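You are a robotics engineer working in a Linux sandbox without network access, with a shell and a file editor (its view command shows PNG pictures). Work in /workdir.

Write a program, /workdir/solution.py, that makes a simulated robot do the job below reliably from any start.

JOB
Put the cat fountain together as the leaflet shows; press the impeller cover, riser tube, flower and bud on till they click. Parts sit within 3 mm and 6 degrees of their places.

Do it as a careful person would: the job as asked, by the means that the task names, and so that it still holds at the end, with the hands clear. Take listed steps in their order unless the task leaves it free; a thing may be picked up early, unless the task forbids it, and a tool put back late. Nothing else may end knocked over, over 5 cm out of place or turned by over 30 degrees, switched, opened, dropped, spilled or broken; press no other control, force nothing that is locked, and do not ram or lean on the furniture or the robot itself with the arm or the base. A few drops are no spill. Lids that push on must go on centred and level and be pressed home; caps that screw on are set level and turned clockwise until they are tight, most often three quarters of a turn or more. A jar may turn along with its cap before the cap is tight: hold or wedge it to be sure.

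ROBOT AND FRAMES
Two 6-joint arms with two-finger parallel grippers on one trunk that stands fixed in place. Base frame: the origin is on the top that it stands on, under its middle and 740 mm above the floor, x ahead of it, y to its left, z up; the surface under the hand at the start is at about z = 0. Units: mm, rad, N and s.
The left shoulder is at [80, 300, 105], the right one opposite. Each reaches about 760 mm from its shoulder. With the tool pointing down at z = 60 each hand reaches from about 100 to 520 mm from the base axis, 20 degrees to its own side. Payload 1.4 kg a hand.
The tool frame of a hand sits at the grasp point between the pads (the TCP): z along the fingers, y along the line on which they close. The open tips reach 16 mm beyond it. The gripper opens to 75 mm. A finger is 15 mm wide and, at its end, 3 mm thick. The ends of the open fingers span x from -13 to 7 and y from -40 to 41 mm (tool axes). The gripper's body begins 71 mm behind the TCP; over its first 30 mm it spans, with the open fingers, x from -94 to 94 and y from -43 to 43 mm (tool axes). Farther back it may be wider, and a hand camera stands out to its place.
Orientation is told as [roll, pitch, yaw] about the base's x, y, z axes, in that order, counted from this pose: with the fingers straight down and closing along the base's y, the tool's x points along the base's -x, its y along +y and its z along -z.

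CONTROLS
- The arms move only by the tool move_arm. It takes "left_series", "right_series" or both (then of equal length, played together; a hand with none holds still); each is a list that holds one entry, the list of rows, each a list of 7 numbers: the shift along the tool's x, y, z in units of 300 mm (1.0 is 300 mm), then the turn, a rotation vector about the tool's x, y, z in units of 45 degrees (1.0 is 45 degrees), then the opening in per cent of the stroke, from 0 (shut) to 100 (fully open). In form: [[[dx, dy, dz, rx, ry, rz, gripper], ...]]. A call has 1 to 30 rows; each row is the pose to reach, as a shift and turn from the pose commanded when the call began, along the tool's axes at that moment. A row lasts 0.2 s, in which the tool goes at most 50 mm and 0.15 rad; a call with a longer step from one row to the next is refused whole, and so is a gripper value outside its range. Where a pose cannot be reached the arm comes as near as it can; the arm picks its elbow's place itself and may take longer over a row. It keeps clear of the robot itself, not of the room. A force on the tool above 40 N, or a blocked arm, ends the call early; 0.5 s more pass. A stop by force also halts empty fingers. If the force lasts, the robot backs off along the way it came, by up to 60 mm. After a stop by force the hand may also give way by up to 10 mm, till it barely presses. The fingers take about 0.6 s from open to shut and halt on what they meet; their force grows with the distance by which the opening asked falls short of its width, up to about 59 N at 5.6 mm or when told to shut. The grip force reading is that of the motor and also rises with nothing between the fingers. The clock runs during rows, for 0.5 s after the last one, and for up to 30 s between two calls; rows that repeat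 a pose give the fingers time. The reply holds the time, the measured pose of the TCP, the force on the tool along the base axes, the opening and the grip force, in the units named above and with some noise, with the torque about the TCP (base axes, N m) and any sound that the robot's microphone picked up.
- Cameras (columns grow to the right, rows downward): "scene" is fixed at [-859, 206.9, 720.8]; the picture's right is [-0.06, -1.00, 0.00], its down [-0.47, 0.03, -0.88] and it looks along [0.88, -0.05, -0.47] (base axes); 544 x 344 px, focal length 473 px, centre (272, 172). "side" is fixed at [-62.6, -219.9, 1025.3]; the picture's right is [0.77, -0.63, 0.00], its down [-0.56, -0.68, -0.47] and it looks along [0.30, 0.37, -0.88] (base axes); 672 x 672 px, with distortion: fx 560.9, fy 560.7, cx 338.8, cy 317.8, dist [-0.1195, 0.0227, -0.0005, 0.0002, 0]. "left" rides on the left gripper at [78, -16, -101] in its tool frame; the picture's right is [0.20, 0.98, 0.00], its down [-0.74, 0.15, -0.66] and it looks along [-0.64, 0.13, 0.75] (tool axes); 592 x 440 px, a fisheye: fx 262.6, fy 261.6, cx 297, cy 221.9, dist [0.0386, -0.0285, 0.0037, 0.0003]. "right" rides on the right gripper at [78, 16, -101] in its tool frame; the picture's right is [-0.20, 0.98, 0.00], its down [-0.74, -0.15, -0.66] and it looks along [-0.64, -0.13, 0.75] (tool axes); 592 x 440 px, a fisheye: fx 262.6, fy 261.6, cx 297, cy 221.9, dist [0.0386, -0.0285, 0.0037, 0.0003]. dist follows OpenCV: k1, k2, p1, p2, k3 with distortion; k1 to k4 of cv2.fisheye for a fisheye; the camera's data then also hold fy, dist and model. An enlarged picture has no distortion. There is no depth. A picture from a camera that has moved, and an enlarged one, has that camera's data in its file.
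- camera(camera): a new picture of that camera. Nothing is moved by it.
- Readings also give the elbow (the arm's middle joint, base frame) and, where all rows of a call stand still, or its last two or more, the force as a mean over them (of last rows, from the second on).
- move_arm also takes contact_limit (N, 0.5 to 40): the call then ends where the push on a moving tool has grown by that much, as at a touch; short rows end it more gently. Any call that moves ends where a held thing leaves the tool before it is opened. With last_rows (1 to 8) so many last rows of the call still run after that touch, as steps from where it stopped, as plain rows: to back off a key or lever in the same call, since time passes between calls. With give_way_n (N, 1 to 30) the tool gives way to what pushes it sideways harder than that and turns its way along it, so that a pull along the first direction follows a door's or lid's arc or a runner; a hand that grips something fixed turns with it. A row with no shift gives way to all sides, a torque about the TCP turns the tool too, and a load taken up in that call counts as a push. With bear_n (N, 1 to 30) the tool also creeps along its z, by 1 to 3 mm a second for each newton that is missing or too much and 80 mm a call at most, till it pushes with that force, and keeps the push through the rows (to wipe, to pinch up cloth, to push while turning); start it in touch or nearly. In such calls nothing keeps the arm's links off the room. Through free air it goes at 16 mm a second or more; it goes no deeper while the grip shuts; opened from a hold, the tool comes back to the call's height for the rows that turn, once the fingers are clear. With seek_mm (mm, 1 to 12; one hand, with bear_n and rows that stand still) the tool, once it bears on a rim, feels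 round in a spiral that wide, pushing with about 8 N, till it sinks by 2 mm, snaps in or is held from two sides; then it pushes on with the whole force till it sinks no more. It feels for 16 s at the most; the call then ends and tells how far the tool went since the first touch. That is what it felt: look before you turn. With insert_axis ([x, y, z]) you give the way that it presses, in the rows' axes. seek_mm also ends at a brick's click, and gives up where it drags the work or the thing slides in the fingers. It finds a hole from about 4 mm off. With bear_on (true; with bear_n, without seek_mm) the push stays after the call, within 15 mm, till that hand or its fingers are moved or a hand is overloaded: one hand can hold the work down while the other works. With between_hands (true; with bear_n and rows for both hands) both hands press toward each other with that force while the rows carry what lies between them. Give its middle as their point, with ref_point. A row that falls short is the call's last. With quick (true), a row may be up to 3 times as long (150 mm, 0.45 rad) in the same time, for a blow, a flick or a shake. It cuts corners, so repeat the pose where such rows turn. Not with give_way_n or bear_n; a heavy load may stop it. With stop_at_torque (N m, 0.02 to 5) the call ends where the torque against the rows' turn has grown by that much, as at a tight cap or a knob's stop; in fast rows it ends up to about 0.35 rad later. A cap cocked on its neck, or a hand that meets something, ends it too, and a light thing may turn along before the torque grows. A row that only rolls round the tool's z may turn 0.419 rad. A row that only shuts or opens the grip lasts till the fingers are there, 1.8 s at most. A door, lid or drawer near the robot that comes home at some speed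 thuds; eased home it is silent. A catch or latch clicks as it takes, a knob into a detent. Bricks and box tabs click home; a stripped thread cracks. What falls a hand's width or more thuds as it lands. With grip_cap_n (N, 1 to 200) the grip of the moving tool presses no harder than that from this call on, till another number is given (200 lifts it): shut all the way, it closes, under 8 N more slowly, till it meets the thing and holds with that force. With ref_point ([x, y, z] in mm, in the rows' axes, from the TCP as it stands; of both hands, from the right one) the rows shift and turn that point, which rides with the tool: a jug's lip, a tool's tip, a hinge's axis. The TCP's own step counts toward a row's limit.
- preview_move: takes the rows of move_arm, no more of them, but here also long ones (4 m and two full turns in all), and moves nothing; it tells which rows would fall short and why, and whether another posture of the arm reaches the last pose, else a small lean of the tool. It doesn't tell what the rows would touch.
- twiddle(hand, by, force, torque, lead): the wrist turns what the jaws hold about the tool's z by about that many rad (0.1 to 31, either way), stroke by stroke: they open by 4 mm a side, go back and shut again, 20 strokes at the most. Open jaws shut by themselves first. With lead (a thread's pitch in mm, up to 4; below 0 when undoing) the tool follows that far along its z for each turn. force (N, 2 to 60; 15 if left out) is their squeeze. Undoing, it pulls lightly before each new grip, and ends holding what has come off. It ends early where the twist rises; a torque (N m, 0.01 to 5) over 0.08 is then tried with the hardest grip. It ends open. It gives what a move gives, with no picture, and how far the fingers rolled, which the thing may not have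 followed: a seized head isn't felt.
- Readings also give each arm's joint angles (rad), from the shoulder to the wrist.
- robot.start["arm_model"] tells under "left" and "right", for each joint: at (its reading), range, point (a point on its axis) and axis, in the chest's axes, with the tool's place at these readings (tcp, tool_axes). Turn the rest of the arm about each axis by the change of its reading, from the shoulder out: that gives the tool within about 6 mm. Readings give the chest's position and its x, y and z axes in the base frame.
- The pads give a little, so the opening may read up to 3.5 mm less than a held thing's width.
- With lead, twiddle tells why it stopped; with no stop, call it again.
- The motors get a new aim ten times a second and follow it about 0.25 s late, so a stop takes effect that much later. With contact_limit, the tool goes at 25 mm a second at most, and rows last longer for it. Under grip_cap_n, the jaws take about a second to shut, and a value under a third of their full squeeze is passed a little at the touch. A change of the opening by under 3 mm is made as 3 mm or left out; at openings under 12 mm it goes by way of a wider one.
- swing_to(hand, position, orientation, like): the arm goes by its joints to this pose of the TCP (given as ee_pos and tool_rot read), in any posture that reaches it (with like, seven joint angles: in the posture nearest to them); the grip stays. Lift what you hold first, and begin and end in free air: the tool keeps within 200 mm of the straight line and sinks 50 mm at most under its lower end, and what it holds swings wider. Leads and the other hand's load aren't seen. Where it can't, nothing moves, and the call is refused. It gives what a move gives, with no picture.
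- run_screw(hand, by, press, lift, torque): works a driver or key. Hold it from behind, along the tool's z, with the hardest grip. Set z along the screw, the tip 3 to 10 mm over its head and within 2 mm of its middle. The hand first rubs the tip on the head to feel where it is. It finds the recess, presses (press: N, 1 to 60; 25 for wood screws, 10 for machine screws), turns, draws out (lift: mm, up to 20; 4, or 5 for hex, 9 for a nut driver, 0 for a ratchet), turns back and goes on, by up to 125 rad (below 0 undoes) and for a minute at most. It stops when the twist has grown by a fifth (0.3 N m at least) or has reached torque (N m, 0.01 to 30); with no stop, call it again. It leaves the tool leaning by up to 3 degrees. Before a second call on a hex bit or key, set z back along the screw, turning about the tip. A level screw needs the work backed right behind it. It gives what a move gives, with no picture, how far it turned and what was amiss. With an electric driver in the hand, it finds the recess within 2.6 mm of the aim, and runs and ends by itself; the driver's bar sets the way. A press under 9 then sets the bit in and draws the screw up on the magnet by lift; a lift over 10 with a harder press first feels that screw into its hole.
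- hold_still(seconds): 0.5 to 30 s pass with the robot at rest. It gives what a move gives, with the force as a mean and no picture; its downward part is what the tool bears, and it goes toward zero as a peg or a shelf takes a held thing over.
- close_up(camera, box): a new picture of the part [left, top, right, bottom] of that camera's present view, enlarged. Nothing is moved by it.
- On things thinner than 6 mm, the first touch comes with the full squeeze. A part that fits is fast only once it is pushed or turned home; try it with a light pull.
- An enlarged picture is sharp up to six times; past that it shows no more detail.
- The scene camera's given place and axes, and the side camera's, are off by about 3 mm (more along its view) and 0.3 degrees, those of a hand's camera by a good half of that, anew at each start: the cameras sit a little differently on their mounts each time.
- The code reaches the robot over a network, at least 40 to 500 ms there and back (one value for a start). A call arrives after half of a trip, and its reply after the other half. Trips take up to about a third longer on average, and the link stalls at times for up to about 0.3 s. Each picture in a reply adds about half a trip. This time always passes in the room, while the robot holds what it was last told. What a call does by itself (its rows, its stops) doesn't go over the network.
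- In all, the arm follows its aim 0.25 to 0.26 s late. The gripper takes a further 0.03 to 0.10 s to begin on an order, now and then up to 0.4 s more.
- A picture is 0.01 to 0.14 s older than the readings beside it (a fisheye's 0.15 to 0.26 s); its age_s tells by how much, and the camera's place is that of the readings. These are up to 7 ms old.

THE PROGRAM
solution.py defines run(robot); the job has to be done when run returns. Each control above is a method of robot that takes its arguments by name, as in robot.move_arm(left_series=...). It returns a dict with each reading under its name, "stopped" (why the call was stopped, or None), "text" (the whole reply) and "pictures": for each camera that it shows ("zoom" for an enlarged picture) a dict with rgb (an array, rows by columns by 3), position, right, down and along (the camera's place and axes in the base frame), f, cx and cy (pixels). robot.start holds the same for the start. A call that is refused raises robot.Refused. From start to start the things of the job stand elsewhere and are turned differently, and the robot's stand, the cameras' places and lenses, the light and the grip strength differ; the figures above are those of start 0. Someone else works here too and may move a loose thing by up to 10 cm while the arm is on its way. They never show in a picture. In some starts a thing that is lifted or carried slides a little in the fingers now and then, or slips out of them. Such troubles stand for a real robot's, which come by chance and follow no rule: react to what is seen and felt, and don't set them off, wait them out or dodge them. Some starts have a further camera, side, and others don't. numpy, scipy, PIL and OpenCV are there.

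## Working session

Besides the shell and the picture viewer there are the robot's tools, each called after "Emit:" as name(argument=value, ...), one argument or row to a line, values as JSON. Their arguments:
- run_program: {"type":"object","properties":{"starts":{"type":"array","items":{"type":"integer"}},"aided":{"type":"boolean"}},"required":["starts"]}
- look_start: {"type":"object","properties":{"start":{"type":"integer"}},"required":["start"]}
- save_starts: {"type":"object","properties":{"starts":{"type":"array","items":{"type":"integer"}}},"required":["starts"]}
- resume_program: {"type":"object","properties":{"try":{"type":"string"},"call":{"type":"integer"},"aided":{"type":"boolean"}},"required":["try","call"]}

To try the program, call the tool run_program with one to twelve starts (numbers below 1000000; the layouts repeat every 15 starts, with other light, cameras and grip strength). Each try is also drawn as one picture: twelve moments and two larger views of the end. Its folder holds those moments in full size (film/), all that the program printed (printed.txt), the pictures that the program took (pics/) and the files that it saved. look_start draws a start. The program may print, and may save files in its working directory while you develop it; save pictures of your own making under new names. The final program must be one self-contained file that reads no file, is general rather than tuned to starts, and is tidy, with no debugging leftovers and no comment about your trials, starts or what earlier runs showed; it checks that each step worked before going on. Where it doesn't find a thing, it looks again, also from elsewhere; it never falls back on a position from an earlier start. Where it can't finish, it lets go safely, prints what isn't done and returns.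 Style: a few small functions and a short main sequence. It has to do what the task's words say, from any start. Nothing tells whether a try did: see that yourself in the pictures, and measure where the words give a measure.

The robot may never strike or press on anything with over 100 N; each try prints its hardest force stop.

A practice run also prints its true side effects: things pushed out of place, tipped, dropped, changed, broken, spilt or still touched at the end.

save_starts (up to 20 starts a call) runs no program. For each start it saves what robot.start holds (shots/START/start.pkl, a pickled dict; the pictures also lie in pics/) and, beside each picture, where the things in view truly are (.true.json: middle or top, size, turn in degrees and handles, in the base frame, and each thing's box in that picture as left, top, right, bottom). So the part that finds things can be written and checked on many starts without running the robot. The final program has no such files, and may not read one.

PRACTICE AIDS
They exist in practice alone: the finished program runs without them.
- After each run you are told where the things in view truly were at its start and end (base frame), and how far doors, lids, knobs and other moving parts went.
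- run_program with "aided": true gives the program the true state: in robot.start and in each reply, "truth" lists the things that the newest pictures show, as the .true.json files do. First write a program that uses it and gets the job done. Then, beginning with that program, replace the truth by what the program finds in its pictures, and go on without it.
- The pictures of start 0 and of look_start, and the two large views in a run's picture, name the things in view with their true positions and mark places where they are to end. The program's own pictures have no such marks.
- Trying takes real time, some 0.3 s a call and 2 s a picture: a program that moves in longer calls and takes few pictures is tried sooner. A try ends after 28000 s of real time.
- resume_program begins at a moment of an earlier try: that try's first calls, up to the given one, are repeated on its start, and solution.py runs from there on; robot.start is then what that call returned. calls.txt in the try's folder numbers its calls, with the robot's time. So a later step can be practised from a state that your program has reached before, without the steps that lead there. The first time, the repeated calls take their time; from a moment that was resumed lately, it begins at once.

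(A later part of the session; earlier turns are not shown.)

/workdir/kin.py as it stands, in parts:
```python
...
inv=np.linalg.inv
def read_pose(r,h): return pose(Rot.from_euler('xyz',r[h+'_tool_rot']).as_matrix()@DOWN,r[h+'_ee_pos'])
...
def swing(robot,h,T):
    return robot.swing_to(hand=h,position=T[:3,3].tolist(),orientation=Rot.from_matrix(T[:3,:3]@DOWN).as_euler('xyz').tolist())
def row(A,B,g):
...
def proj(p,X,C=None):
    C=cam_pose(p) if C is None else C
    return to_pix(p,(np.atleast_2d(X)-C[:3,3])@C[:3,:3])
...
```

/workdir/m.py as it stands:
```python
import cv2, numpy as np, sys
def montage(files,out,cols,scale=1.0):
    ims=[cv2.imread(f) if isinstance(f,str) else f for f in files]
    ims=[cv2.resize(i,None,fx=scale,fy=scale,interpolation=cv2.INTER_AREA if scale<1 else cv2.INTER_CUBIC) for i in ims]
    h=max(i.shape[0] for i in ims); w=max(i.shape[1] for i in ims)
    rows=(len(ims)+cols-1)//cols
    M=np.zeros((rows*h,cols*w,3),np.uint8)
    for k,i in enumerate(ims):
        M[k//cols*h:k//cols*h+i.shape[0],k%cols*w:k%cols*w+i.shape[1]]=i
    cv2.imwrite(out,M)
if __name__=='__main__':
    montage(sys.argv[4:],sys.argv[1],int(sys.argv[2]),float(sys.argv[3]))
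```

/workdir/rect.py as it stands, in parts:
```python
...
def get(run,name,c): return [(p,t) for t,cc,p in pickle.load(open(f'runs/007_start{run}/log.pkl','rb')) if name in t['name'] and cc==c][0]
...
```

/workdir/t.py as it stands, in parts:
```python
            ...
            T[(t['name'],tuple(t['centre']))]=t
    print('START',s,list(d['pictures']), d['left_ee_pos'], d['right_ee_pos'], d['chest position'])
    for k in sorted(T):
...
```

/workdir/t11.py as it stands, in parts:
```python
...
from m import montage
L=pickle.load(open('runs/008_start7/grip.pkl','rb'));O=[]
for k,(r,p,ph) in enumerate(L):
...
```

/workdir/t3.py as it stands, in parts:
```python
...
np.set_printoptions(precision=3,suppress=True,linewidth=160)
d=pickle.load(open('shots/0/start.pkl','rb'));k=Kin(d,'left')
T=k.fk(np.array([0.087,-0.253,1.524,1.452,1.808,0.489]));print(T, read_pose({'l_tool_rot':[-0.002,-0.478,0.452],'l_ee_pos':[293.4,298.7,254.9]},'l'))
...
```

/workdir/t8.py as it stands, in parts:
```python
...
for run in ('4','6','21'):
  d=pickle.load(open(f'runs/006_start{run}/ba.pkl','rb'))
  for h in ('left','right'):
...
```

View /workdir/v/a.png

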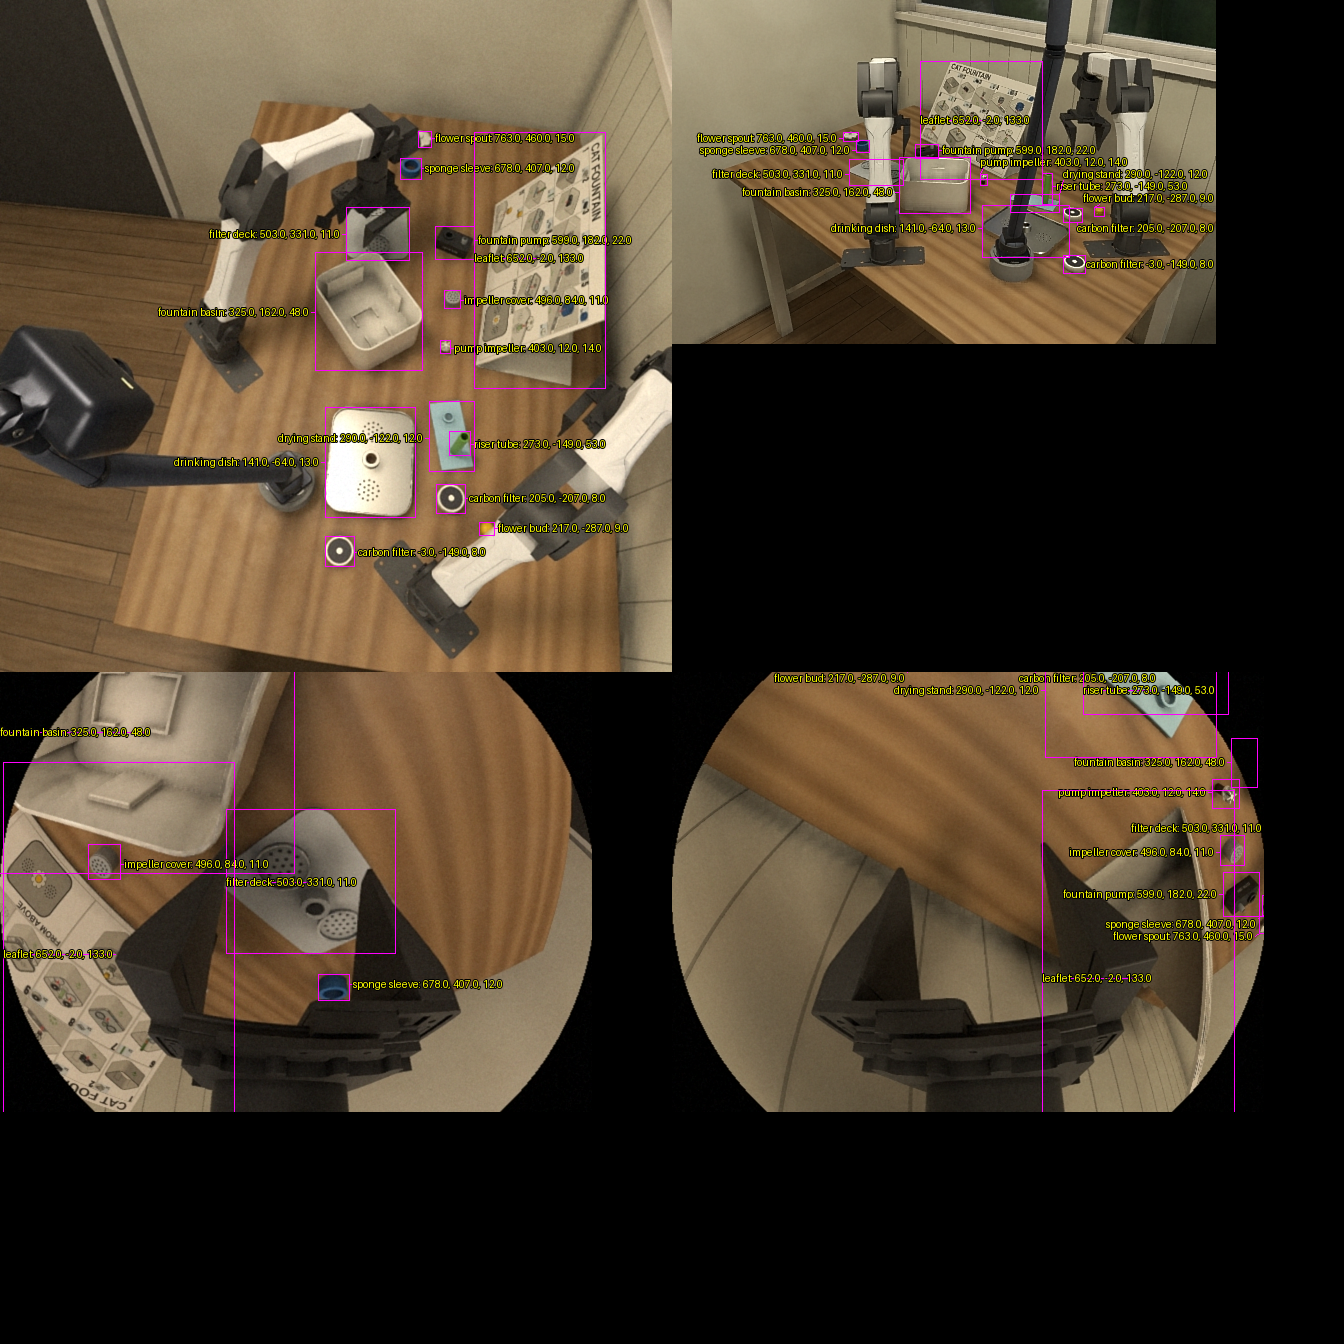

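View /workdir/v/lay.png

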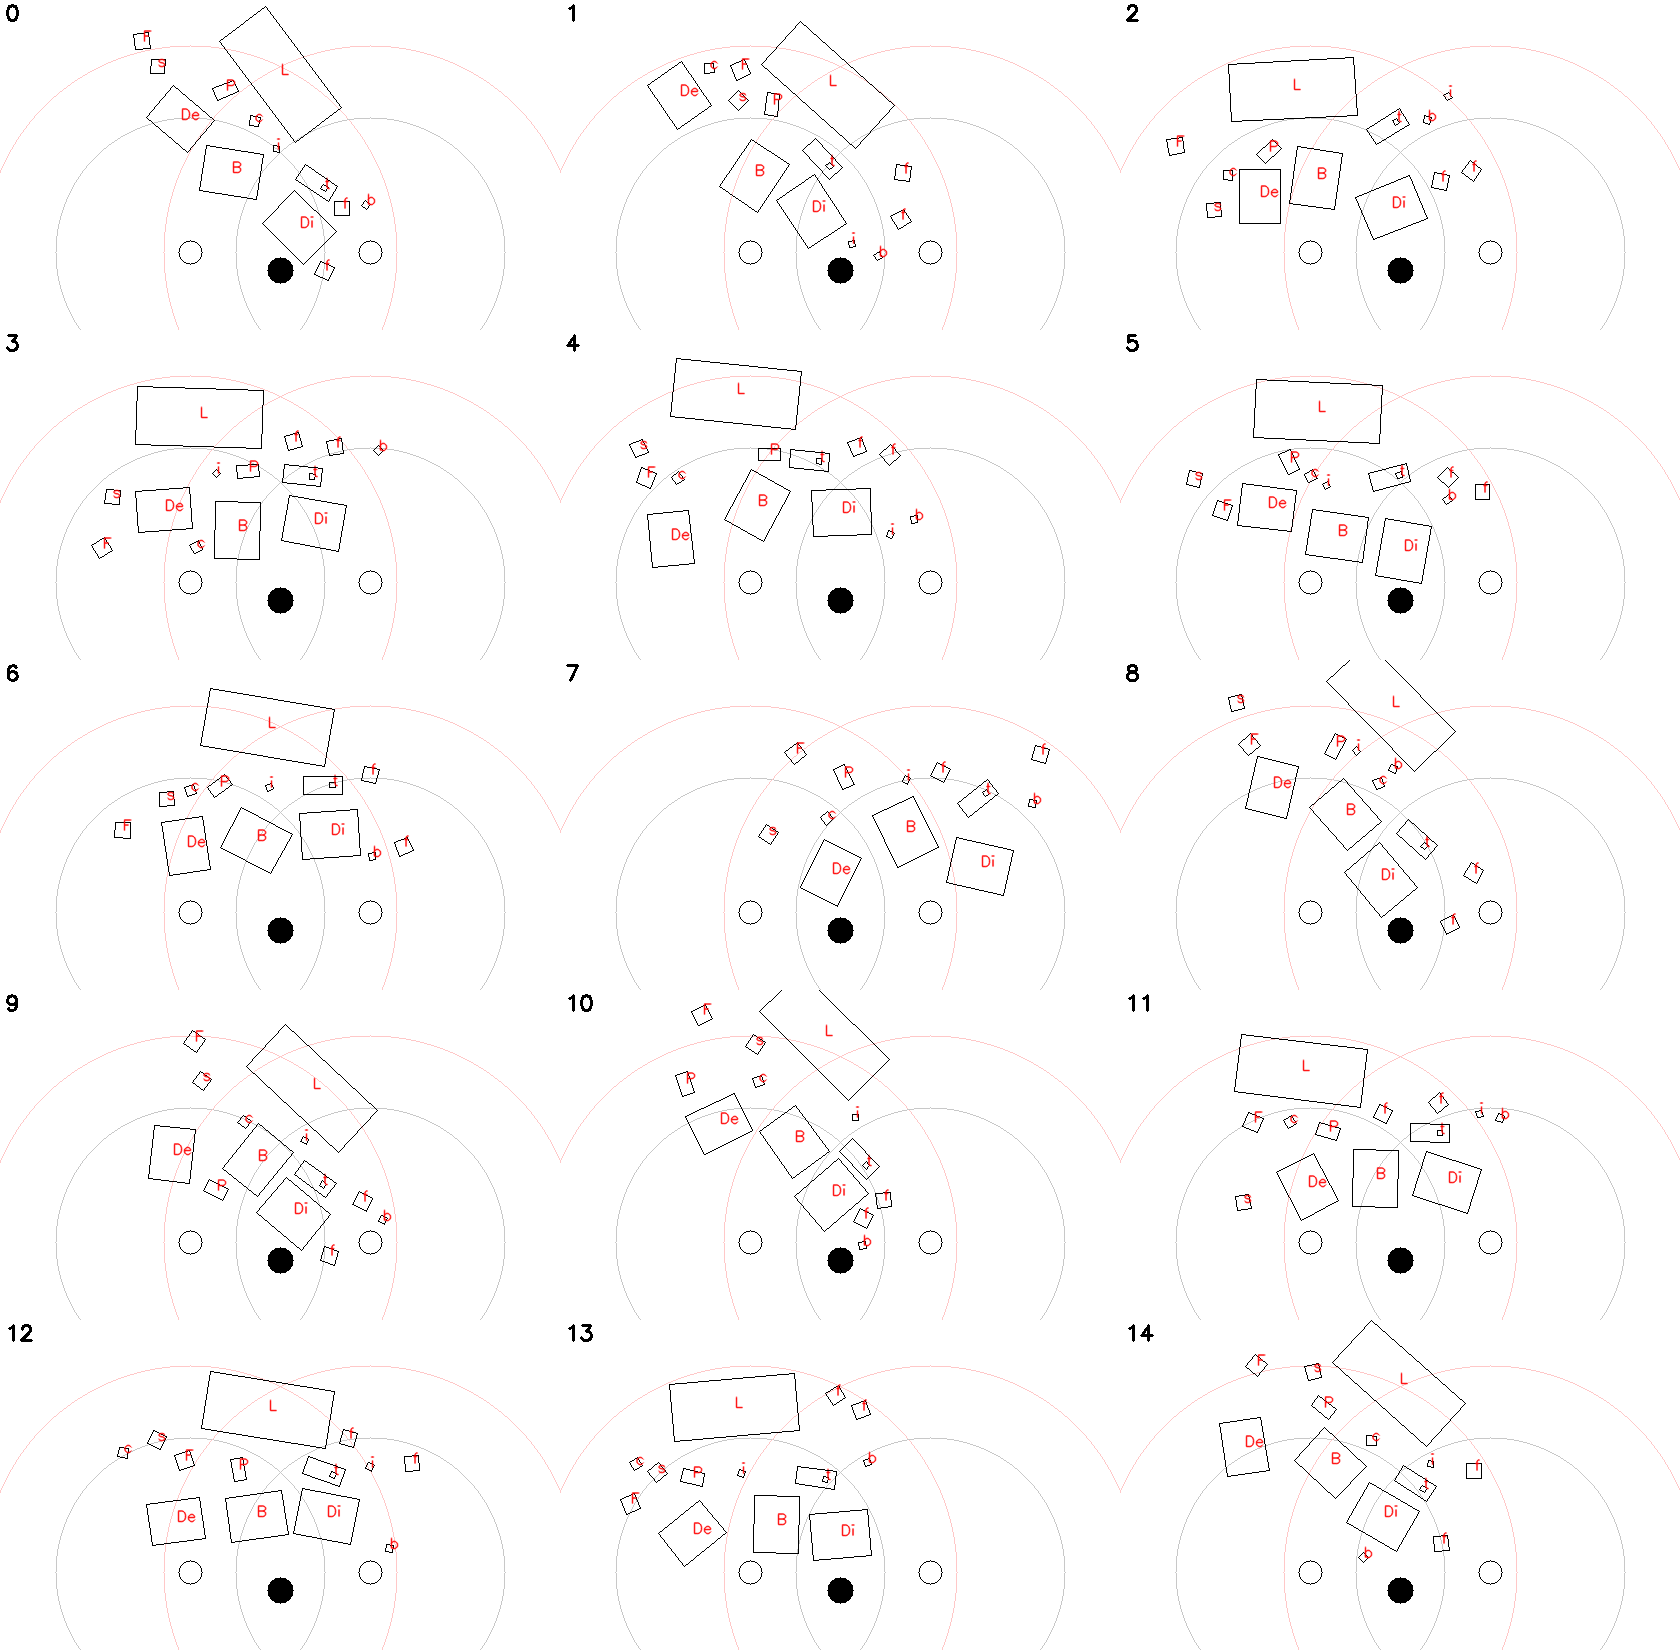

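```bash
cd /workdir && cat > t12.py <<'E'
from kin import *
from m import montage
for run in ('4','6','21'):
    d=pickle.load(open(f'runs/006_start{run}/ba.pkl','rb'));X=d['X'];n=np.bincount(d['pt'][d['good']],minlength=len(X));X=X[n>=3]
    print(run,len(d['C']),len(X),np.histogram(X[:,2],[-2000,-50,-20,-10,-6,-3,0,3,6,10,20,50,100,2000])[0])
L=pickle.load(open('runs/008_start7/grip.pkl','rb'));ims=[]
for k,(r,z,p) in enumerate(L):
    T=read_pose(r,'right');u,v=np.meshgrid(np.arange(-130,130,.5),np.arange(-220,40,.5))
    P=np.stack([u,0*u,v] if k in(0,3) else [0*u,u,v],-1).reshape(-1,3)@T[:3,:3].T+T[:3,3]
    uv=proj(z,P).reshape(*u.shape,2).astype(np.float32)-.5
    im=cv2.remap((255*(z['rgb']/255.)**.55).astype(np.uint8)[...,::-1].copy(),uv,None,1)
    for a in range(-120,130,20): im[::4,(a+130)*2]=(0,255,0);cv2.putText(im,str(a),((a+130)*2-12,10),0,.33,(0,0,255))
    for a in range(-200,40,20): im[(a+220)*2,::4]=(0,255,0);cv2.putText(im,str(a),(0,(a+220)*2),0,.33,(0,0,255))
    ims.append(im);print(inv(T)[:3]@np.r_[z['position'],1])
ims=[ims[3],ims[1],(255*(L[1][2]['rgb']/255.)**.55).astype(np.uint8)[...,::-1],(255*(L[2][2]['rgb']/255.)**.55).astype(np.uint8)[...,::-1]]
montage(ims,'v/a.png',2)
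E
python3 t12.py
```

```text
4 90 2154 [ 15  13  13  12  24  36  66  78 105 230 366 291 905]
6 90 2365 [  8   6  13  19  24  59  85  88 120 300 344 310 989]
21 90 2247 [  3   6   7  19  19  31  74 101 132 332 302 275 946]
[  -6.38 -801.42 -272.17]
[ 796.54  -23.14 -273.85]
[ 796.03  -22.25 -276.54]
[   5.95 -801.75 -277.48]
```

View /workdir/v/a.png

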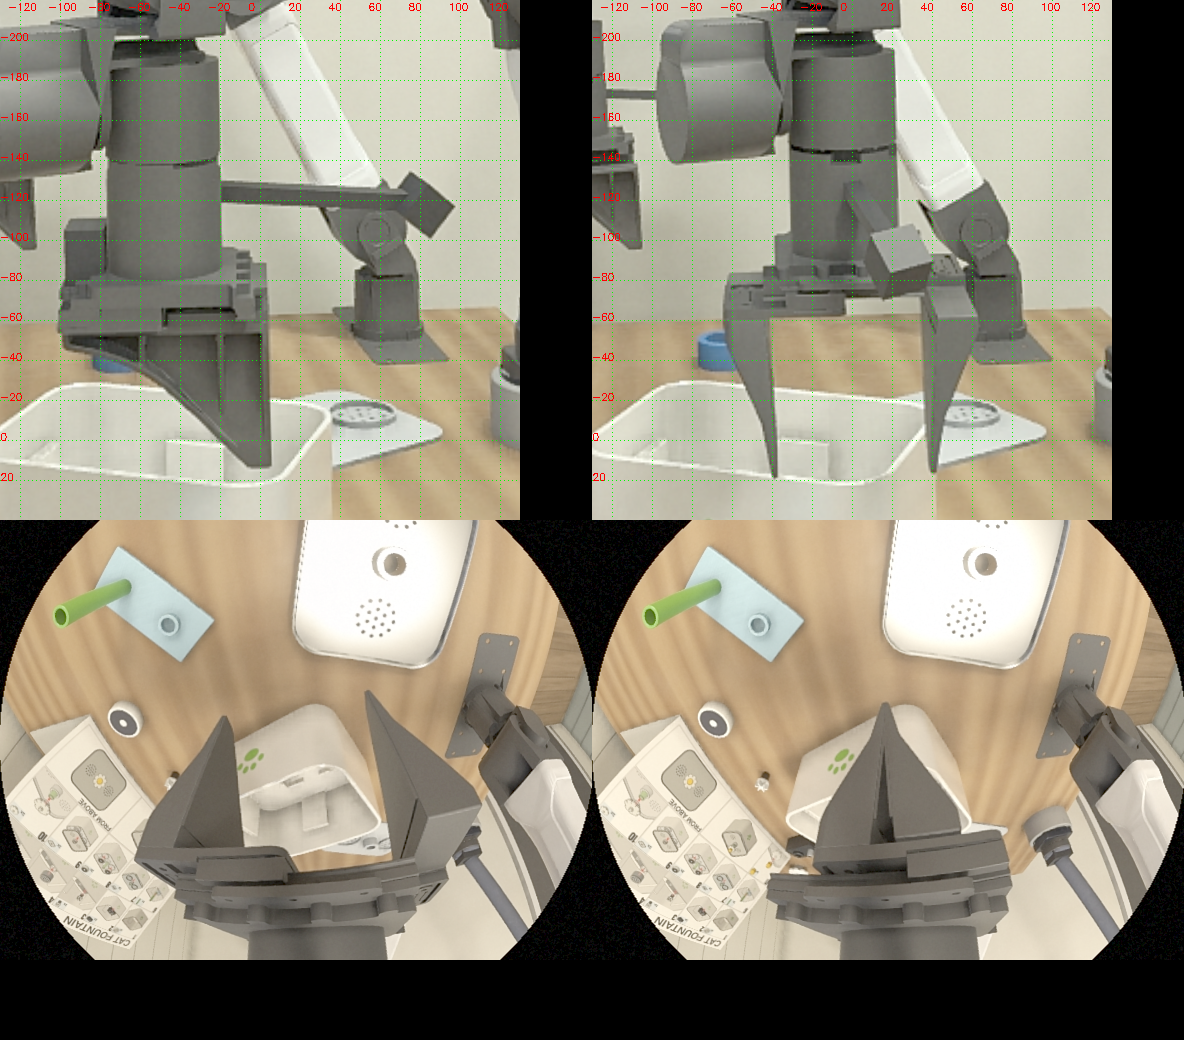

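```bash
cd /workdir && mkdir -p old src && mv t[0-9]*.py ba.py rect.py old/ && cat > src/a_base.py <<'E'
"""Puts the cat fountain together, guided by the two hand cameras.

Poses are 4 x 4 matrices in mm. A part's frame lies in the middle of its underside. A hand's frame lies at its TCP,
with z up along the wrist, y along the closing line and the camera on the side of -x.
"""
import itertools

import cv2
import numpy as np
from numpy.linalg import inv, norm
from scipy.spatial.transform import Rotation


class Trouble(Exception):
    """A step did not work."""


# ---------------------------------------------------------------- geometry

def pose(shift=(0, 0, 0), turn=(0, 0, 0)):
    T = np.eye(4)
    T[:3, :3], T[:3, 3] = cv2.Rodrigues(np.array(turn, float))[0], shift
    return T


def place(x=0, y=0, z=0, yaw=0):
    return pose((x, y, z), (0, 0, yaw))


def twist(T):
    return np.r_[T[:3, 3], Rotation.from_matrix(T[:3, :3]).as_rotvec()]


def apply(T, points):
    return points @ T[:3, :3].T + T[:3, 3]


def unit(v):
    return v / (norm(v, axis=-1, keepdims=True) + 1e-12)


def yaw_of(T):
    return np.arctan2(T[1, 0] - T[0, 1], T[0, 0] + T[1, 1])


def lean_of(T):
    return np.degrees(np.arccos(np.clip(T[2, 2], -1, 1)))


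def grid(*axes):
    return np.stack(np.meshgrid(*axes, indexing='ij'), -1).reshape(-1, len(axes)).astype(float)


E
cat > src/b_arm.py <<'E'
# ---------------------------------------------------------------- the arms

AXES = np.eye(3)[[2, 1, 1, 1, 0, 2]]
LINKS = np.array([[20, 0, 105], [0, 0, 264], [245, 0, 60], [0, 0, -74], [0, 0, 0], [-44, 0, -166.25]])
LIMITS = np.array([[-2.58, -1.536, -1.536, -3.107, -1.536, -2.06], [2.58, 2.06, 1.483, -0.035, 1.536, 2.06]])
MASSES = np.array([0, 1.2, 0.85, 0.46, 0.35, 0.35])                # kg, in the middle of each link
SAG = np.radians([0, 0.045, 0.07, 0.2, 1.5, 0]) * 9.81e-3          # rad for each kg mm about a joint
PLAY = np.radians([0.21, 0.04, 0.02, 0.03, 0.1, 0.06])             # between motor and link
FRICTION = np.array([7, 15, 17, 16, 13, 12]) * 1e-3                # rad by which a moving joint trails its aim
FINGER = [(-16, 6, 3), (-8, 13, 4), (0, 20, 5), (12, 32, 9), (24, 44, 14), (36, 60, 19), (48, 95, 24), (62, 95, 25),
          (82, 95, 25)]                                            # z, far edge, thickness


def chain(q):
    """The hand's pose and the joints' places and axes, in the frame of the arm's foot."""
    T, points, axes = np.eye(4), [np.zeros(3)], []
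    for axis, link, angle in zip(AXES, LINKS, q):
        T = T @ pose(turn=axis * angle)
        T[:3, 3] = apply(T, link)
        points.append(T[:3, 3])
        axes.append(T[:3, :3] @ axis)
    return T, np.array(points), np.array(axes)


def angles(T):
    """The inverse of chain; not a number where the pose lies too far off."""
    wrist = apply(T, -LINKS[5])
    swing = np.arctan2(wrist[1], wrist[0])
    R = place(yaw=-swing) @ T
    pitch = np.arctan2(R[0, 2], R[2, 2])
    x, z = np.hypot(*wrist[:2]) - 20 + 74 * np.sin(pitch), wrist[2] - 105 + 74 * np.cos(pitch)
    cosine = (264 ** 2 + x * x + z * z - LINKS[2] @ LINKS[2]) / (528 * np.hypot(x, z))
    upper = np.arctan2(x, z) - (np.arccos(cosine) if cosine < 1 else np.nan)
    fore = np.arctan2(60, 245) - np.arctan2(z - 264 * np.cos(upper), x - 264 * np.sin(upper))
    return np.array([swing, upper, fore - upper, pitch - fore, -np.arcsin(R[1, 2]), np.arctan2(R[1, 0], R[1, 1])])


def sag(q):
    _, points, axes = chain(q)
    levers = np.cross((points[1:] + points[:-1]) / 2 - points[:-1, None], axes[:, None])[..., 2]
    return SAG * (np.triu(levers) @ MASSES)


def finger_points(opening, side):
    return np.array([(x, side * (opening / 2 + y), z) for z, edge, thick in FINGER
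                     for x in np.linspace(-6, edge, 2 + edge // 12) for y in (0, thick)])


class Arm:
    """One arm: what it reads, what it was last told, and how far its readings are from the truth."""

    def __init__(self, robot, name):
        self.robot, self.name, self.side = robot, name, 1 if name == 'left' else -1
        self.foot = place(60, 300 * self.side)
        self.errors = np.zeros((6, 3))             # shift and turn of the foot, joint offsets, shift and turn of the hand
        self.lead = np.array([-FRICTION, FRICTION])
        self.grip, self.load = 75, None
        self.read(robot.start)
        self.aim = self.q
        self.mount = inv(self.foot @ chain(self.q)[0]) @ camera_pose(robot.start['pictures'][name])

    def read(self, reply):
        turn = Rotation.from_euler('xyz', reply[self.name + '_tool_rot']).as_rotvec()
        joints = np.array(reply[self.name + '_joint angles'])[[0, 1, 3, 4, 5, 6]] - np.radians([0, 0, 90, 90, 90, 0])
        joints *= [-self.side, 1, 1, 1, self.side, self.side]
        finer = angles(inv(self.foot) @ pose(reply[self.name + '_ee_pos'], turn))
        self.q = finer if np.all(abs(finer - joints) < 0.003) else joints
        self.opening, self.reply = reply[self.name + '_opening'], reply

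    def links(self, q=None):
        """The angles of the links for these motor angles, or as they stand now."""
        return self.q + sag(self.q) + PLAY * np.tanh((self.q - self.aim) / 0.005) if q is None else q + sag(q)

    def hand(self, links=None):
        """The true pose of the hand."""
        links, e = self.links() if links is None else links, self.errors
        return self.foot @ pose(*e[:2]) @ chain(links + e[2:4].ravel())[0] @ pose(*e[4:])

    def solve(self, T, margin=0.03):
        """The motor angles that truly bring the hand to T, or None."""
        e = self.errors
        q = angles(inv(self.foot @ pose(*e[:2])) @ T @ inv(pose(*e[4:]))) - e[2:4].ravel()
        return q - sag(q) if np.all(q > LIMITS[0] + margin) and np.all(q < LIMITS[1] - margin) else None

    def swing(self, q):
        """A move by the joints, after which the arm's aim is known exactly."""
        T = self.foot @ chain(q)[0]
        self.read(self.robot.swing_to(hand=self.name, position=T[:3, 3].tolist(),
                                      orientation=Rotation.from_matrix(T[:3, :3]).as_euler('xyz').tolist()))
        self.aim = q

    def send(self, aims, **options):
        """Plays the aims as rows, with more rows between those that lie far apart. Returns the replies' text."""
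        rows, text = [], ''
        for a, b in zip([self.aim, *aims], aims):
            step = twist(inv(chain(a)[0]) @ chain(b)[0])
            rows += list(np.linspace(a, b, 2 + int(max(norm(step[:3]) / 44, norm(step[3:]) / 0.135)))[1:])
        for k in range(0, len(rows), 30):
            origin = inv(chain(self.aim)[0])
            scale = np.array([-300, 300, -300, -np.pi / 4, np.pi / 4, -np.pi / 4])
            series = [[*map(float, twist(origin @ chain(q)[0]) / scale), float(self.grip / 0.75)] for q in rows[k:k + 30]]
            self.read(self.robot.move_arm(**{self.name + '_series': [series]}, **options))
            self.aim, text = rows[k:k + 30][-1], text + self.reply['text']
            if self.reply['stopped']:
                self.aim = self.q
                break
        return text

    def follow(self, path, free=True, **options):
        """Goes through these motor angles, with each joint's aim ahead by what its friction takes."""
        path = np.array([self.q, *path])
        steps = np.diff(path, axis=0)
        ways = np.clip(steps / 0.0007, -1, 1)
        leads = self.lead.mean(0) + ways * (self.lead[1] - self.lead[0]) / 2
        text = self.send([path[0] + 0.8 * leads[0], *(path[1:] + leads)], **options)
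        if free and not self.reply['stopped']:
            moved = (self.q - path[max(len(path) - 4, 0)]) * ways[-1] > 0.0015
            for j in np.flatnonzero(abs(ways[-1]) == 1):
                k, short = int(ways[-1, j] > 0), path[-1, j] - self.q[j]
                self.lead[k, j] += np.clip(short, -0.006, 0.006) * (0.5 if moved[j] else 0.3)
        return text

    def line(self, goal, step=20):
        """Motor angles along the straight way from here to the goal."""
        start = self.hand()
        way = twist(inv(start) @ goal)
        shares = np.linspace(0, 1, 2 + int(max(norm(way[:3]), 200 * norm(way[3:])) / step))[1:]
        path = [self.solve(start @ pose(*(way * s).reshape(2, 3)), 0) for s in shares]
        if path[-1] is None:
            raise Trouble('the %s arm does not reach' % self.name)
        return [q for q in path if q is not None]

    def settle(self, goal, within=0.8, step=20):
        """Goes straight to the goal and corrects till the hand is there."""
        for _ in range(7):
            self.follow(self.line(goal, step))
            miss = self.hand()[:3, 3] - goal[:3, 3]
            if self.reply['stopped'] or norm(miss * [1, 1, 0.6]) < within:
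                break

    def look(self, point=None, radius=0):
        """A picture: the whole view, or a close-up of what lies within the radius of the point."""
        if point is None:
            return View(self, self.robot.camera(camera=self.name)['pictures'][self.name])
        lens = self.robot.start['pictures'][self.name]
        middle = apply(inv(self.hand() @ self.mount), point)
        spots = pixels(lens, middle + radius * unit(grid(*[(-1, 0, 1)] * 3)))
        size = np.array(lens['rgb'].shape[1::-1])
        half = np.clip(np.ptp(spots, axis=0).max() / 2, 40, 170)
        centre = np.clip((spots.min(0) + spots.max(0)) / 2, half, size - half)
        box = [int(v) for v in (*(centre - half), *(centre + half))]
        return View(self, self.robot.close_up(camera=self.name, box=box)['pictures']['zoom'])


# ---------------------------------------------------------------- pictures

def camera_pose(picture):
    axes = np.array([picture['right'], picture['down'], picture['along']]).T
    return pose(picture['position'], Rotation.from_matrix(axes).as_rotvec())


def bend(lens, angle):
    return np.polyval([*lens['dist'][::-1], 1], angle ** 2)


def pixels(lens, points):
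    """Where points of the camera's frame show in its picture."""
    if lens.get('model') == 'fisheye':
        angle = np.arctan2(norm(points[..., :2], axis=-1), points[..., 2])[..., None]
        flat = unit(points[..., :2]) * angle * bend(lens, np.minimum(angle, 1.6))
    else:
        flat = points[..., :2] / np.maximum(points[..., 2:], 1e-3)
    return flat * [lens['f'], lens.get('fy', lens['f'])] + [lens['cx'] - 0.5, lens['cy'] - 0.5]


def rays(lens, spots):
    """The inverse of pixels, for a fisheye."""
    flat = (spots + 0.5 - [lens['cx'], lens['cy']]) / [lens['f'], lens['fy']]
    angle = radius = norm(flat, axis=1, keepdims=True)
    for _ in range(6):
        angle = radius / bend(lens, angle)
    return np.c_[unit(flat) * np.sin(angle), np.cos(angle)]


def sample(image, spots):
    """The image's values at these pixels."""
    flat = spots.reshape(-1, 2).astype(np.float32)
    rows = np.pad(flat, ((0, 1000 - len(flat) % 1000), (0, 0))).reshape(-1, 1000, 2)
    values = cv2.remap(image, rows, None, cv2.INTER_LINEAR, borderMode=cv2.BORDER_REPLICATE)
    return values.reshape(-1, *image.shape[2:])[:len(flat)].reshape(spots.shape[:-1] + image.shape[2:])


class View:
    """A hand camera's picture with the posture that it was taken in."""

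    def __init__(self, arm, picture):
        arm.q = arm.q + arm.creep(picture) if hasattr(arm, 'creep') else arm.q
        q = angles(inv(arm.foot) @ camera_pose(picture) @ inv(arm.mount))
        arm.q = q if np.all(abs(q - arm.q) < 0.02) else arm.q
        self.arm, self.lens, self.rgb, self.links = arm, picture, picture['rgb'], arm.links()
        self.pose = arm.hand(self.links) @ arm.mount
        self.clear = cv2.circle(np.zeros((800, 800), np.uint8), (400, 400), 370, 1, -1)
        body = grid((-8, 95), (-66, 66), (58, 130))
        for block in (body, *(finger_points(arm.opening, side) for side in (1, -1))):
            corners = apply(inv(arm.mount), block)
            cv2.fillConvexPoly(self.clear, cv2.convexHull(np.int32(400 + 200 * corners[:, :2] / corners[:, 2:])), 0)
        self.clear = cv2.erode(self.clear, np.ones((7, 7)))

    def project(self, points):
        return pixels(self.lens, apply(inv(self.pose), points))

    def shows(self, points):
        """Which of the points lie in the picture and not behind the gripper."""
        local = apply(inv(self.pose), points)
        spots = pixels(self.lens, local)
        framed = np.all((spots > 3) & (spots < np.array(self.rgb.shape[1::-1]) - 4), axis=-1)
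        return framed & (sample(self.clear, 400 + 200 * local[..., :2] / np.maximum(local[..., 2:], 1e-3)) > 0)


E
sed -i '/arm.creep/d' src/b_arm.py
cat > build.sh <<'E'
#!/bin/bash
# joins src/*.py into fountain.py
cd /workdir && cat src/[a-z]_*.py > fountain.py
E
chmod +x build.sh && ./build.sh && cat > svopt.py <<'E'
from fountain import *
import pickle
np.set_printoptions(precision=2,suppress=True,linewidth=170)
class R: start=pickle.load(open('shots/0/start.pkl','rb'))
arm=Arm(R,'left');v=View(arm,R.start['pictures']['left']);rng=np.random.default_rng(0)
H=np.vstack([finger_points(75,1),finger_points(75,-1),grid((-102,-70),(-34,0),(95,127))])
def safe(q):
    T,P,A=chain(q);p=np.vstack([apply(arm.foot@T,H),apply(arm.foot,P[4]+60*A[4]+45*unit(grid(*[(-1,0,1)]*3)))])
    return p[:,2].min()>150 and np.all(p[:,0]<np.where(p[:,2]>300,520,385)) and p[:,1].max()<520 and p[:,1].min()>-60 and np.hypot(*p[:,:2].T).min()>130 and np.hypot(*(p[:,:2]-[60,300]).T).min()>130 and np.all(q>LIMITS[0]+.08) and np.all(q<LIMITS[1]-.06) and q[1]>-.9
G=grid(np.arange(-40,860,30),np.arange(-200,760,30),[10]);r=np.hypot(*(G[:,:2]-[60,300]).T);k=(r<790)&(r>100)&((G[:,0]>120)|(G[:,1]<220));G=G[k];W=np.where(G[:,1]>0,1,.3)
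work=(G[:,0]>200)&(G[:,0]<600)&(abs(G[:,1])<350)
def J(q):
    T=arm.hand(q);o=[]
    for i in range(18):
        arm.errors.flat[i]=1e-4;o.append(twist(inv(T)@arm.hand(q))/1e-4);arm.errors.flat[i]=0
    return np.array(o).T*np.array([1,1,1,300,300,300])[:,None]
C=[]
while len(C)<1500:
    q=rng.uniform([-1.2,-.9,-1.2,-1.2,-.7,-1.95],[.8,.6,1,-.1,.7,1.95])
    if not safe(q):continue
    v.pose=arm.hand(q)@arm.mount;d=G-v.pose[:3,3];L=norm(d,axis=1);s=v.shows(G)&(unit(d)@v.pose[:3,2]>.55)
    if s[work].mean()<.35 or v.pose[2,3]>470:continue
    C.append((q,s*np.minimum(1,(400/L)**2*(-d[:,2]/L))**.7,J(q),unit(d)))
Jt=[]
while len(Jt)<60:
    a=rng.uniform(-1.2,.6);r=rng.uniform(200,550);q=arm.solve(place(60+r*np.cos(a),300+r*np.sin(a),rng.uniform(20,140),a+rng.uniform(-1,1))@pose(turn=(0,-rng.uniform(0,.4),0)))
    if q is not None:Jt.append(J(q))
Jt=np.vstack(Jt);M=Jt.T@Jt/len(Jt);P0=np.diag(1/np.repeat([15,.01,.06,.06,4,.02],3)**2)
def cost(S,show=False):
    cov=sum(C[i][1] for i in S);I=P0+sum(C[i][2].T@C[i][2] for i in S)/.5**2;e=np.sqrt(np.trace(inv(I)@M))
    m=sum(C[i][1][:,None]*C[i][3] for i in S);div=cov-(m*m).sum(1)/(cov+1e-6)
    c=(W*(np.exp(-cov)+.5*np.exp(-div*5))).sum()/W.sum()
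    if show:print(c,e,np.percentile(cov[W==1],[0,2,10,50]),np.percentile(sum(C[i][1]>0 for i in S)[W==1],[0,2,10,50]))
    return c*3+e
S=list(range(10))
for it in range(30):
    k=it%10;S[k]=min(range(len(C)),key=lambda i:cost(S[:k]+[i]+S[k+1:]) if i not in S[:k]+S[k+1:] else 9)
cost(S,True)
home=np.array([0,-.35,.1,-.2,0,0]);print(safe(home),arm.hand(home)[:3,3])
Q=[C[i][0].round(2) for i in S]+[home]
D=np.array([[abs(a-b).max()+3*sum(not safe(a+(b-a)*t) for t in np.linspace(.15,.85,6)) for a in Q] for b in Q])
best=None
for t in range(200):
    o=list(rng.permutation(10));f=lambda o:D[[10]+o,o+[10]].sum()
    for i,j in list(itertools.combinations(range(11),2))*3:
        n=o[:i]+o[i:j][::-1]+o[j:]
        if f(n)<f(o):o=n
    if best is None or f(o)<f(best):best=o
print(f(best))
for i in best: T=arm.hand(Q[i]);print(Q[i].tolist(),T[:3,3].round(),(T@arm.mount)[:3,3].round(),(T@arm.mount)[:3,2])
E
time OMP_NUM_THREADS=1 python3 svopt.py
```

```text
0.2431925125740133 0.31964947755558104 [0.59 0.78 1.27 2.57] [2. 2. 3. 6.]
False [276.9  300.   236.27]
54.349999999999994
[0.52, -0.01, -0.29, -0.4, -0.36, 1.75] [437. 402. 340.] [406. 346. 451.] [ 0.2   0.47 -0.86]
[-0.59, 0.28, -0.8, -0.12, 0.64, 1.81] [448. 119. 352.] [386.  18. 404.] [ 0.45  0.81 -0.37]
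[0.29, -0.35, -0.16, -0.13, -0.02, -1.57] [296. 413. 332.] [203. 468. 401.] [ 0.71 -0.47 -0.51]
[0.8, -0.52, 0.54, -0.77, -0.6, -0.85] [296. 448. 201.] [168. 453. 200.] [ 1.   -0.05  0.07]
[0.57, -0.31, 0.06, -0.15, -0.02, -1.05] [240. 457. 245.] [133. 460. 316.] [ 0.86 -0.05 -0.52]
[-0.26, -0.36, 0.37, -0.3, -0.51, -1.79] [291. 193. 182.] [308. 311. 230.] [-0.16 -0.93 -0.33]
[-1.0, 0.03, 0.02, -0.34, 0.63, 1.59] [298.  45. 192.] [199. -27. 232.] [ 0.77  0.58 -0.26]
[-0.89, -0.03, 0.06, -0.28, 0.37, 1.64] [278.  62. 185.] [197. -10. 255.] [ 0.64  0.59 -0.5 ]
[-0.51, -0.18, 0.09, -0.16, 0.49, 1.03] [299. 218. 210.] [210. 137. 256.] [ 0.71  0.64 -0.31]
[-0.83, -0.06, 0.0, -0.3, -0.27, 1.86] [224.  -5. 239.] [191. -28. 361.] [ 0.28  0.23 -0.93]
real	0m19.800s
user	0m19.564s
sys	0m0.136s
```

```bash
cd /workdir && sed -i 's/def safe(q):/def safe(q,m=0):/; s/p\[:,2\].min()>150 /p[:,2].min()>150-m\/2 /; s/520,385))/520,390)+m)/; s/max()<520 /max()<520+m\/2 /; s/min()>-60 /min()>-60-m /; s/s\[work\].mean()<.35 or v.pose\[2,3\]>470/s[work].mean()<.3 or v.pose[2,3]>470 or v.pose[2,2]>-.45/; s/c\*3+e/c*5+e/; s/safe(a+(b-a)\*t)/safe(a+(b-a)*t,30)/; s/len(C)<1500/len(C)<3000/; s/home=np.array(\[0,-.35,.1,-.2,0,0\])/home=np.array([0.1,-.55,.25,-.15,0,0])/' svopt.py && time OMP_NUM_THREADS=1 python3 svopt.py
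```

```text
0.2159624327473489 0.32438558572510556 [0.75 0.98 1.56 3.05] [2. 3. 3. 6.]
False [222.4  316.29 224.32]
31.94
[-0.89, -0.03, 0.06, -0.28, 0.37, 1.64] [278.  62. 185.] [197. -10. 255.] [ 0.64  0.59 -0.5 ]
[-0.34, -0.26, 0.07, -0.23, 0.26, 1.21] [313. 214. 235.] [239. 132. 301.] [ 0.58  0.67 -0.47]
[0.66, -0.3, 0.23, -0.23, -0.55, 1.81] [333. 355. 253.] [335. 347. 381.] [-0.06  0.1  -0.99]
[0.54, -0.31, 0.14, -0.13, -0.65, 1.9] [333. 308. 288.] [332. 315. 416.] [-0.03 -0.02 -1.  ]
[-0.83, -0.06, 0.0, -0.3, -0.27, 1.86] [224.  -5. 239.] [191. -28. 361.] [ 0.28  0.23 -0.93]
[-0.55, 0.5, -1.08, -0.11, 0.21, 1.91] [471.  41. 341.] [407. -22. 433.] [ 0.48  0.53 -0.69]
[0.16, -0.33, -0.27, -0.1, 0.17, -1.9] [308. 410. 375.] [234. 459. 468.] [ 0.56 -0.43 -0.71]
[0.71, -0.3, 0.29, -0.25, -0.27, -1.18] [240. 448. 179.] [133. 474. 244.] [ 0.86 -0.22 -0.47]
[0.61, -0.47, 0.28, -0.31, 0.1, -1.11] [213. 475. 230.] [106. 463. 300.] [ 0.86  0.06 -0.51]
[-0.76, -0.08, 0.33, -0.2, 0.67, -1.91] [340. 221. 187.] [351. 209. 314.] [-0.13  0.06 -0.99]
real	1m5.477s
user	1m5.220s
sys	0m0.244s
```

```bash
cd /workdir && cat > dev.py <<'E'
"""Development helpers: logging proxy and replay."""
import os,pickle,cv2,time,numpy as np,glob
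np.set_printoptions(precision=2,suppress=True,linewidth=170)
cv2.setNumThreads(1)
def pack(r):
    r=dict(r);r['pictures']={k:{**p,'rgb':cv2.imencode('.jpg',np.ascontiguousarray(p['rgb'][...,::-1]),[cv2.IMWRITE_JPEG_QUALITY,96,cv2.IMWRITE_JPEG_SAMPLING_FACTOR,cv2.IMWRITE_JPEG_SAMPLING_FACTOR_444])[1]} for k,p in (r.get('pictures') or {}).items()};return r
def unpack(r):
    r=dict(r);r['pictures']={k:{**p,'rgb':cv2.imdecode(p['rgb'],1)[...,::-1].copy()} for k,p in r['pictures'].items()};return r
class Logged:
    def __init__(s,robot):
        s.robot=robot;s.start=robot.start;s.Refused=robot.Refused;s.n=0;s.truth={};s.keep('start',{},robot.start)
    def keep(s,name,kw,r):
        with open('log%02d.pkl'%(s.n//200),'ab') as f: pickle.dump((name,kw,pack(r) if isinstance(r,dict) else r),f)
        if isinstance(r,dict) and r.get('truth') and r.get('pictures'):
            for n in {t['name'] for t in r['truth']}: s.truth[n]=[t for t in r['truth'] if t['name']==n]
    def __getattr__(s,name):
        def call(**kw):
            s.n+=1
            try: r=getattr(s.robot,name)(**kw)
            except s.Refused as e: s.keep(name,kw,str(e));raise
            s.keep(name,kw,r);return r
        return call
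def load(run):
    L=[]
    for fn in sorted(glob.glob(f'/workdir/runs/{run}/log??.pkl')):
        with open(fn,'rb') as f:
            while True:
                try:L.append(pickle.load(f))
                except EOFError:break
    return L
class End(BaseException):pass
class Replay:
    class Refused(Exception):pass
    def __init__(s,run): s.L=load(run);s.start=unpack(s.L[0][2]);s.n=0
    def __getattr__(s,name):
        def call(**kw):
            s.n+=1
            if s.n>=len(s.L) or s.L[s.n][0]!=name: raise End(f'{s.n} {name}')
            if isinstance(s.L[s.n][2],str): raise s.Refused(s.L[s.n][2])
            return unpack(s.L[s.n][2])
        return call
NAMES={'fountain basin':'basin','fountain pump':'pump','pump impeller':'impeller','impeller cover':'cover','sponge sleeve':'sleeve','riser tube':'tube','filter deck':'deck','carbon filter':'filter','drinking dish':'dish','flower spout':'flower','flower bud':'bud','drying stand':'stand','leaflet':'leaflet'}
def truths(L):
    out=[]
    for _,_,r in L:
        for t in (r.get('truth') or []) if isinstance(r,dict) and r.get('pictures') else []:
            n=NAMES.get(t['name'],t['name']);out=[o for o in out if o[0]!=n or n=='filter' and np.linalg.norm(np.subtract(o[1]['centre'],t['centre']))>30]+[(n,t)]
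    return out
E
cat > solution.py <<'E'
import sys
sys.path.insert(0,'/workdir')
from fountain import *
import dev
SURVEY=[(0,-.1,-.2,-.15,0,0),(.6,-.47,.28,-.31,.1,-1.1),(.16,-.33,-.27,-.12,.17,-1.9),(-.76,-.2,.25,-.2,.67,-1.9),(-.6,-.2,0,-.15,-.3,-.3),(-.34,-.26,.07,-.23,.26,1.2),(.6,-.3,.2,-.2,-.6,1.85),(-.55,.5,-1.08,-.12,.21,1.9),(-.83,-.06,0,-.3,-.27,1.85),(-.89,-.03,.06,-.28,.37,1.6)]
PARK=(.1,-.4,.15,-.15,0,0)
def run(robot):
    robot=dev.Logged(robot);arms=[Arm(robot,n) for n in('left','right')]
    for a in arms:
        a.mirror=np.array([a.side,1,1,1,a.side,a.side]);a.swing(a.q+[0,-.15,-.05,0,0,0]);a.follow([PARK*a.mirror])
    for a in arms:
        for q in SURVEY:
            t=a.follow([q*a.mirror]);a.look();e=(a.q-q*a.mirror)*1000
            if abs(e).max()>12 or a.reply['stopped']:print(a.name,q,e,a.reply['stopped'],t[:200])
        a.follow([PARK*a.mirror]);print(a.lead*1000)
E
```

```text
(no output)
```

Emit:
run_program(
  starts=[30],
  aided=true,
)

```text
start 30: the program crashed; ended at 33 s after 19 calls; force stops 0; side effects: none; picture: runs/009_start30/film.png
truly, at the start (base frame, mm): fountain basin middle [325.0, 162.0, 48.0], turned 81.0 degrees; fountain pump middle [599.0, 182.0, 22.0], turned -67.0 degrees; pump impeller middle [403.0, 12.0, 14.0], turned 173.0 degrees; sponge sleeve middle [678.0, 407.0, 12.0], turned -2.0 degrees; filter deck middle [503.0, 331.0, 11.0], turned -130.0 degrees; carbon filter middle [205.0, -207.0, 8.0], turned 1.0 degrees; carbon filter middle [-3.0, -149.0, 8.0], turned 156.0 degrees; drinking dish middle [141.0, -64.0, 13.0], turned -135.0 degrees; impeller cover middle [496.0, 84.0, 11.0], turned -98.0 degrees; riser tube middle [273.0, -149.0, 53.0], turned -123.0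 degrees; flower spout middle [763.0, 460.0, 15.0], turned -174.0 degrees; flower bud middle [217.0, -287.0, 9.0], turned -126.0 degrees; drying stand middle [290.0, -122.0, 12.0], turned -123.0 degrees; leaflet middle [652.0, -2.0, 133.0], turned -143.0 degrees
truly, at the end (base frame, mm): fountain basin middle [325.0, 162.0, 48.0], turned 81.0 degrees; fountain pump middle [599.0, 182.0, 22.0], turned -67.0 degrees; pump impeller middle [403.0, 12.0, 14.0], turned 173.0 degrees; sponge sleeve middle [678.0, 407.0, 12.0], turned -2.0 degrees; filter deck middle [503.0, 331.0, 11.0], turned -130.0 degrees; carbon filter middle [205.0, -207.0, 8.0], turned 1.0 degrees; carbon filter middle [-3.0, -149.0, 8.0], turned 156.0 degrees; drinking dish middle [141.0, -64.0, 13.0], turned -135.0 degrees; impeller cover middle [496.0, 84.0, 11.0], turned -98.0 degrees; riser tube middle [273.0, -149.0, 53.0], turned -123.0 degrees; flower spout middle [763.0, 460.0, 15.0], turned -174.0 degrees; flower bud middle [217.0, -287.0, 9.0], turned -126.0 degrees; drying stand middle [290.0, -122.0, 12.0], turned -123.0 degrees
2, -0.15, 0, 0) [ -1.    -1.1   10.81 -13.42  -5.33   5.41] None time_s: 8.0
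left_ee_pos: [335.6, 299.3, 258.4]
left_tool_rot: [-0.007, -0.447, 0.004]
left_ft_force: [-3.8, 1.4, -6.3]
left_torque: [0.1, 0.04, -0.05]
left_opening: 75.1
left_grasp_force: 0.1
left_joi
left (0.6, -0.47, 0.28, -0.31, 0.1, -1.1) [-1.2  -0.62 -2.87 16.13 -3.3  55.09] None time_s: 11.0
left_ee_pos: [211.4, 468.6, 227.6]
left_tool_rot: [0.471, -0.162, -0.461]
left_ft_force: [1.2, 0.7, 3.7]
left_torque: [-0.16, 0.02, 0.02]
left_opening: 75.1
left_grasp_force: 0.1
left_joi
left (-0.76, -0.2, 0.25, -0.2, 0.67, -1.9) [ -1.89   4.03  -0.65   1.21 -26.56 -16.87] None time_s: 17.9
left_ee_pos: [338.1, 218.3, 232.7]
left_tool_rot: [-0.082, 0.653, -2.658]
left_ft_force: [0.5, -0.1, 2.4]
left_torque: [0.01, 0.14, -0.02]
left_opening: 75.1
left_grasp_force: 0.0
left_jo
left (-0.6, -0.2, 0, -0.15, -0.3, -0.3) [  1.59   3.78  -1.24   4.53  21.6  -32.21] None time_s: 22.7
left_ee_pos: [238.5, 139.7, 232.9]
left_tool_rot: [-0.148, -0.414, -0.948]
left_ft_force: [-0.3, -1.3, -5.0]
left_torque: [0.01, -0.18, -0.01]
left_opening: 75.1
left_grasp_force: 0.0
lef
left (-0.34, -0.26, 0.07, -0.23, 0.26, 1.2) [  3.85  -1.06   5.76  -1.99  -6.77 -33.47] None time_s: 27.3
left_ee_pos: [311.1, 214.9, 233.1]
left_tool_rot: [-0.309, -0.379, 0.944]
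left_ft_force: [2.7, -2.5, 6.2]
left_torque: [-0.05, 0.14, -0.11]
left_opening: 75.1
left_grasp_force: 0.1
left_j
Traceback (most recent call last):
  File "solution.py", line 13, in run
    t=a.follow([q*a.mirror]);a.look();e=(a.q-q*a.mirror)*1000
  File "/workdir/fountain.py", line 168, in follow
    text = self.send([path[0] + 0.8 * leads[0], *(path[1:] + leads)], **options)
  File "/workdir/fountain.py", line 155, in send
    self.read(self.robot.move_arm(**{self.name + '_series': [series]}, **options))
              ~~~~~~~~~~~~~~~~~~~^^^^^^^^^^^^^^^^^^^^^^^^^^^^^^^^^^^^^^^^^^^^^^^^
  File "/workdir/dev.py", line 19, in call
    try: r=getattr(s.robot,name)(**kw)
           ~~~~~~~~~~~~~~~~~~~~~^^^^^^
Refused: row 7 steps farther than a row can; nothing moved
```

```bash
cd /workdir && python3 - <<'E'
s=open('src/b_arm.py').read()
s=s.replace("""        rows, text = [], ''
        for a, b in zip([self.aim, *aims], aims):
            step = twist(inv(chain(a)[0]) @ chain(b)[0])
            rows += list(np.linspace(a, b, 2 + int(max(norm(step[:3]) / 44, norm(step[3:]) / 0.135)))[1:])
""","""        rows, text = [q for a, b in zip([self.aim, *aims], aims) for q in between(a, b)], ''
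""")
s=s.replace("def finger_points(",'''def between(a, b):
    """Postures from a to b, so close that one row gets from each to the next."""
    for count in itertools.count(2):
        poses = [chain(q)[0] for q in np.linspace(a, b, count)]
        steps = np.array([twist(inv(A) @ B) for A, B in zip(poses, poses[1:])])
        if norm(steps[:, :3], axis=1).max() < 46 and norm(steps[:, 3:], axis=1).max() < 0.14:
            return list(np.linspace(a, b, count)[1:])


def finger_points(''')
s=s.replace("text = self.send([path[0] + 0.8 * leads[0], *(path[1:] + leads)], **options)","aims = path[1:] + leads\n        text = self.send([path[0] + 0.8 * leads[0], *aims, *[aims[-1]] * (3 if abs(steps[-1]).max() > 0.04 else 1)], **options)")
open('src/b_arm.py','w').write(s)
E
./build.sh; sed -i 's/,t\[:200\])/)/' solution.py
```

```text
(no output)
```

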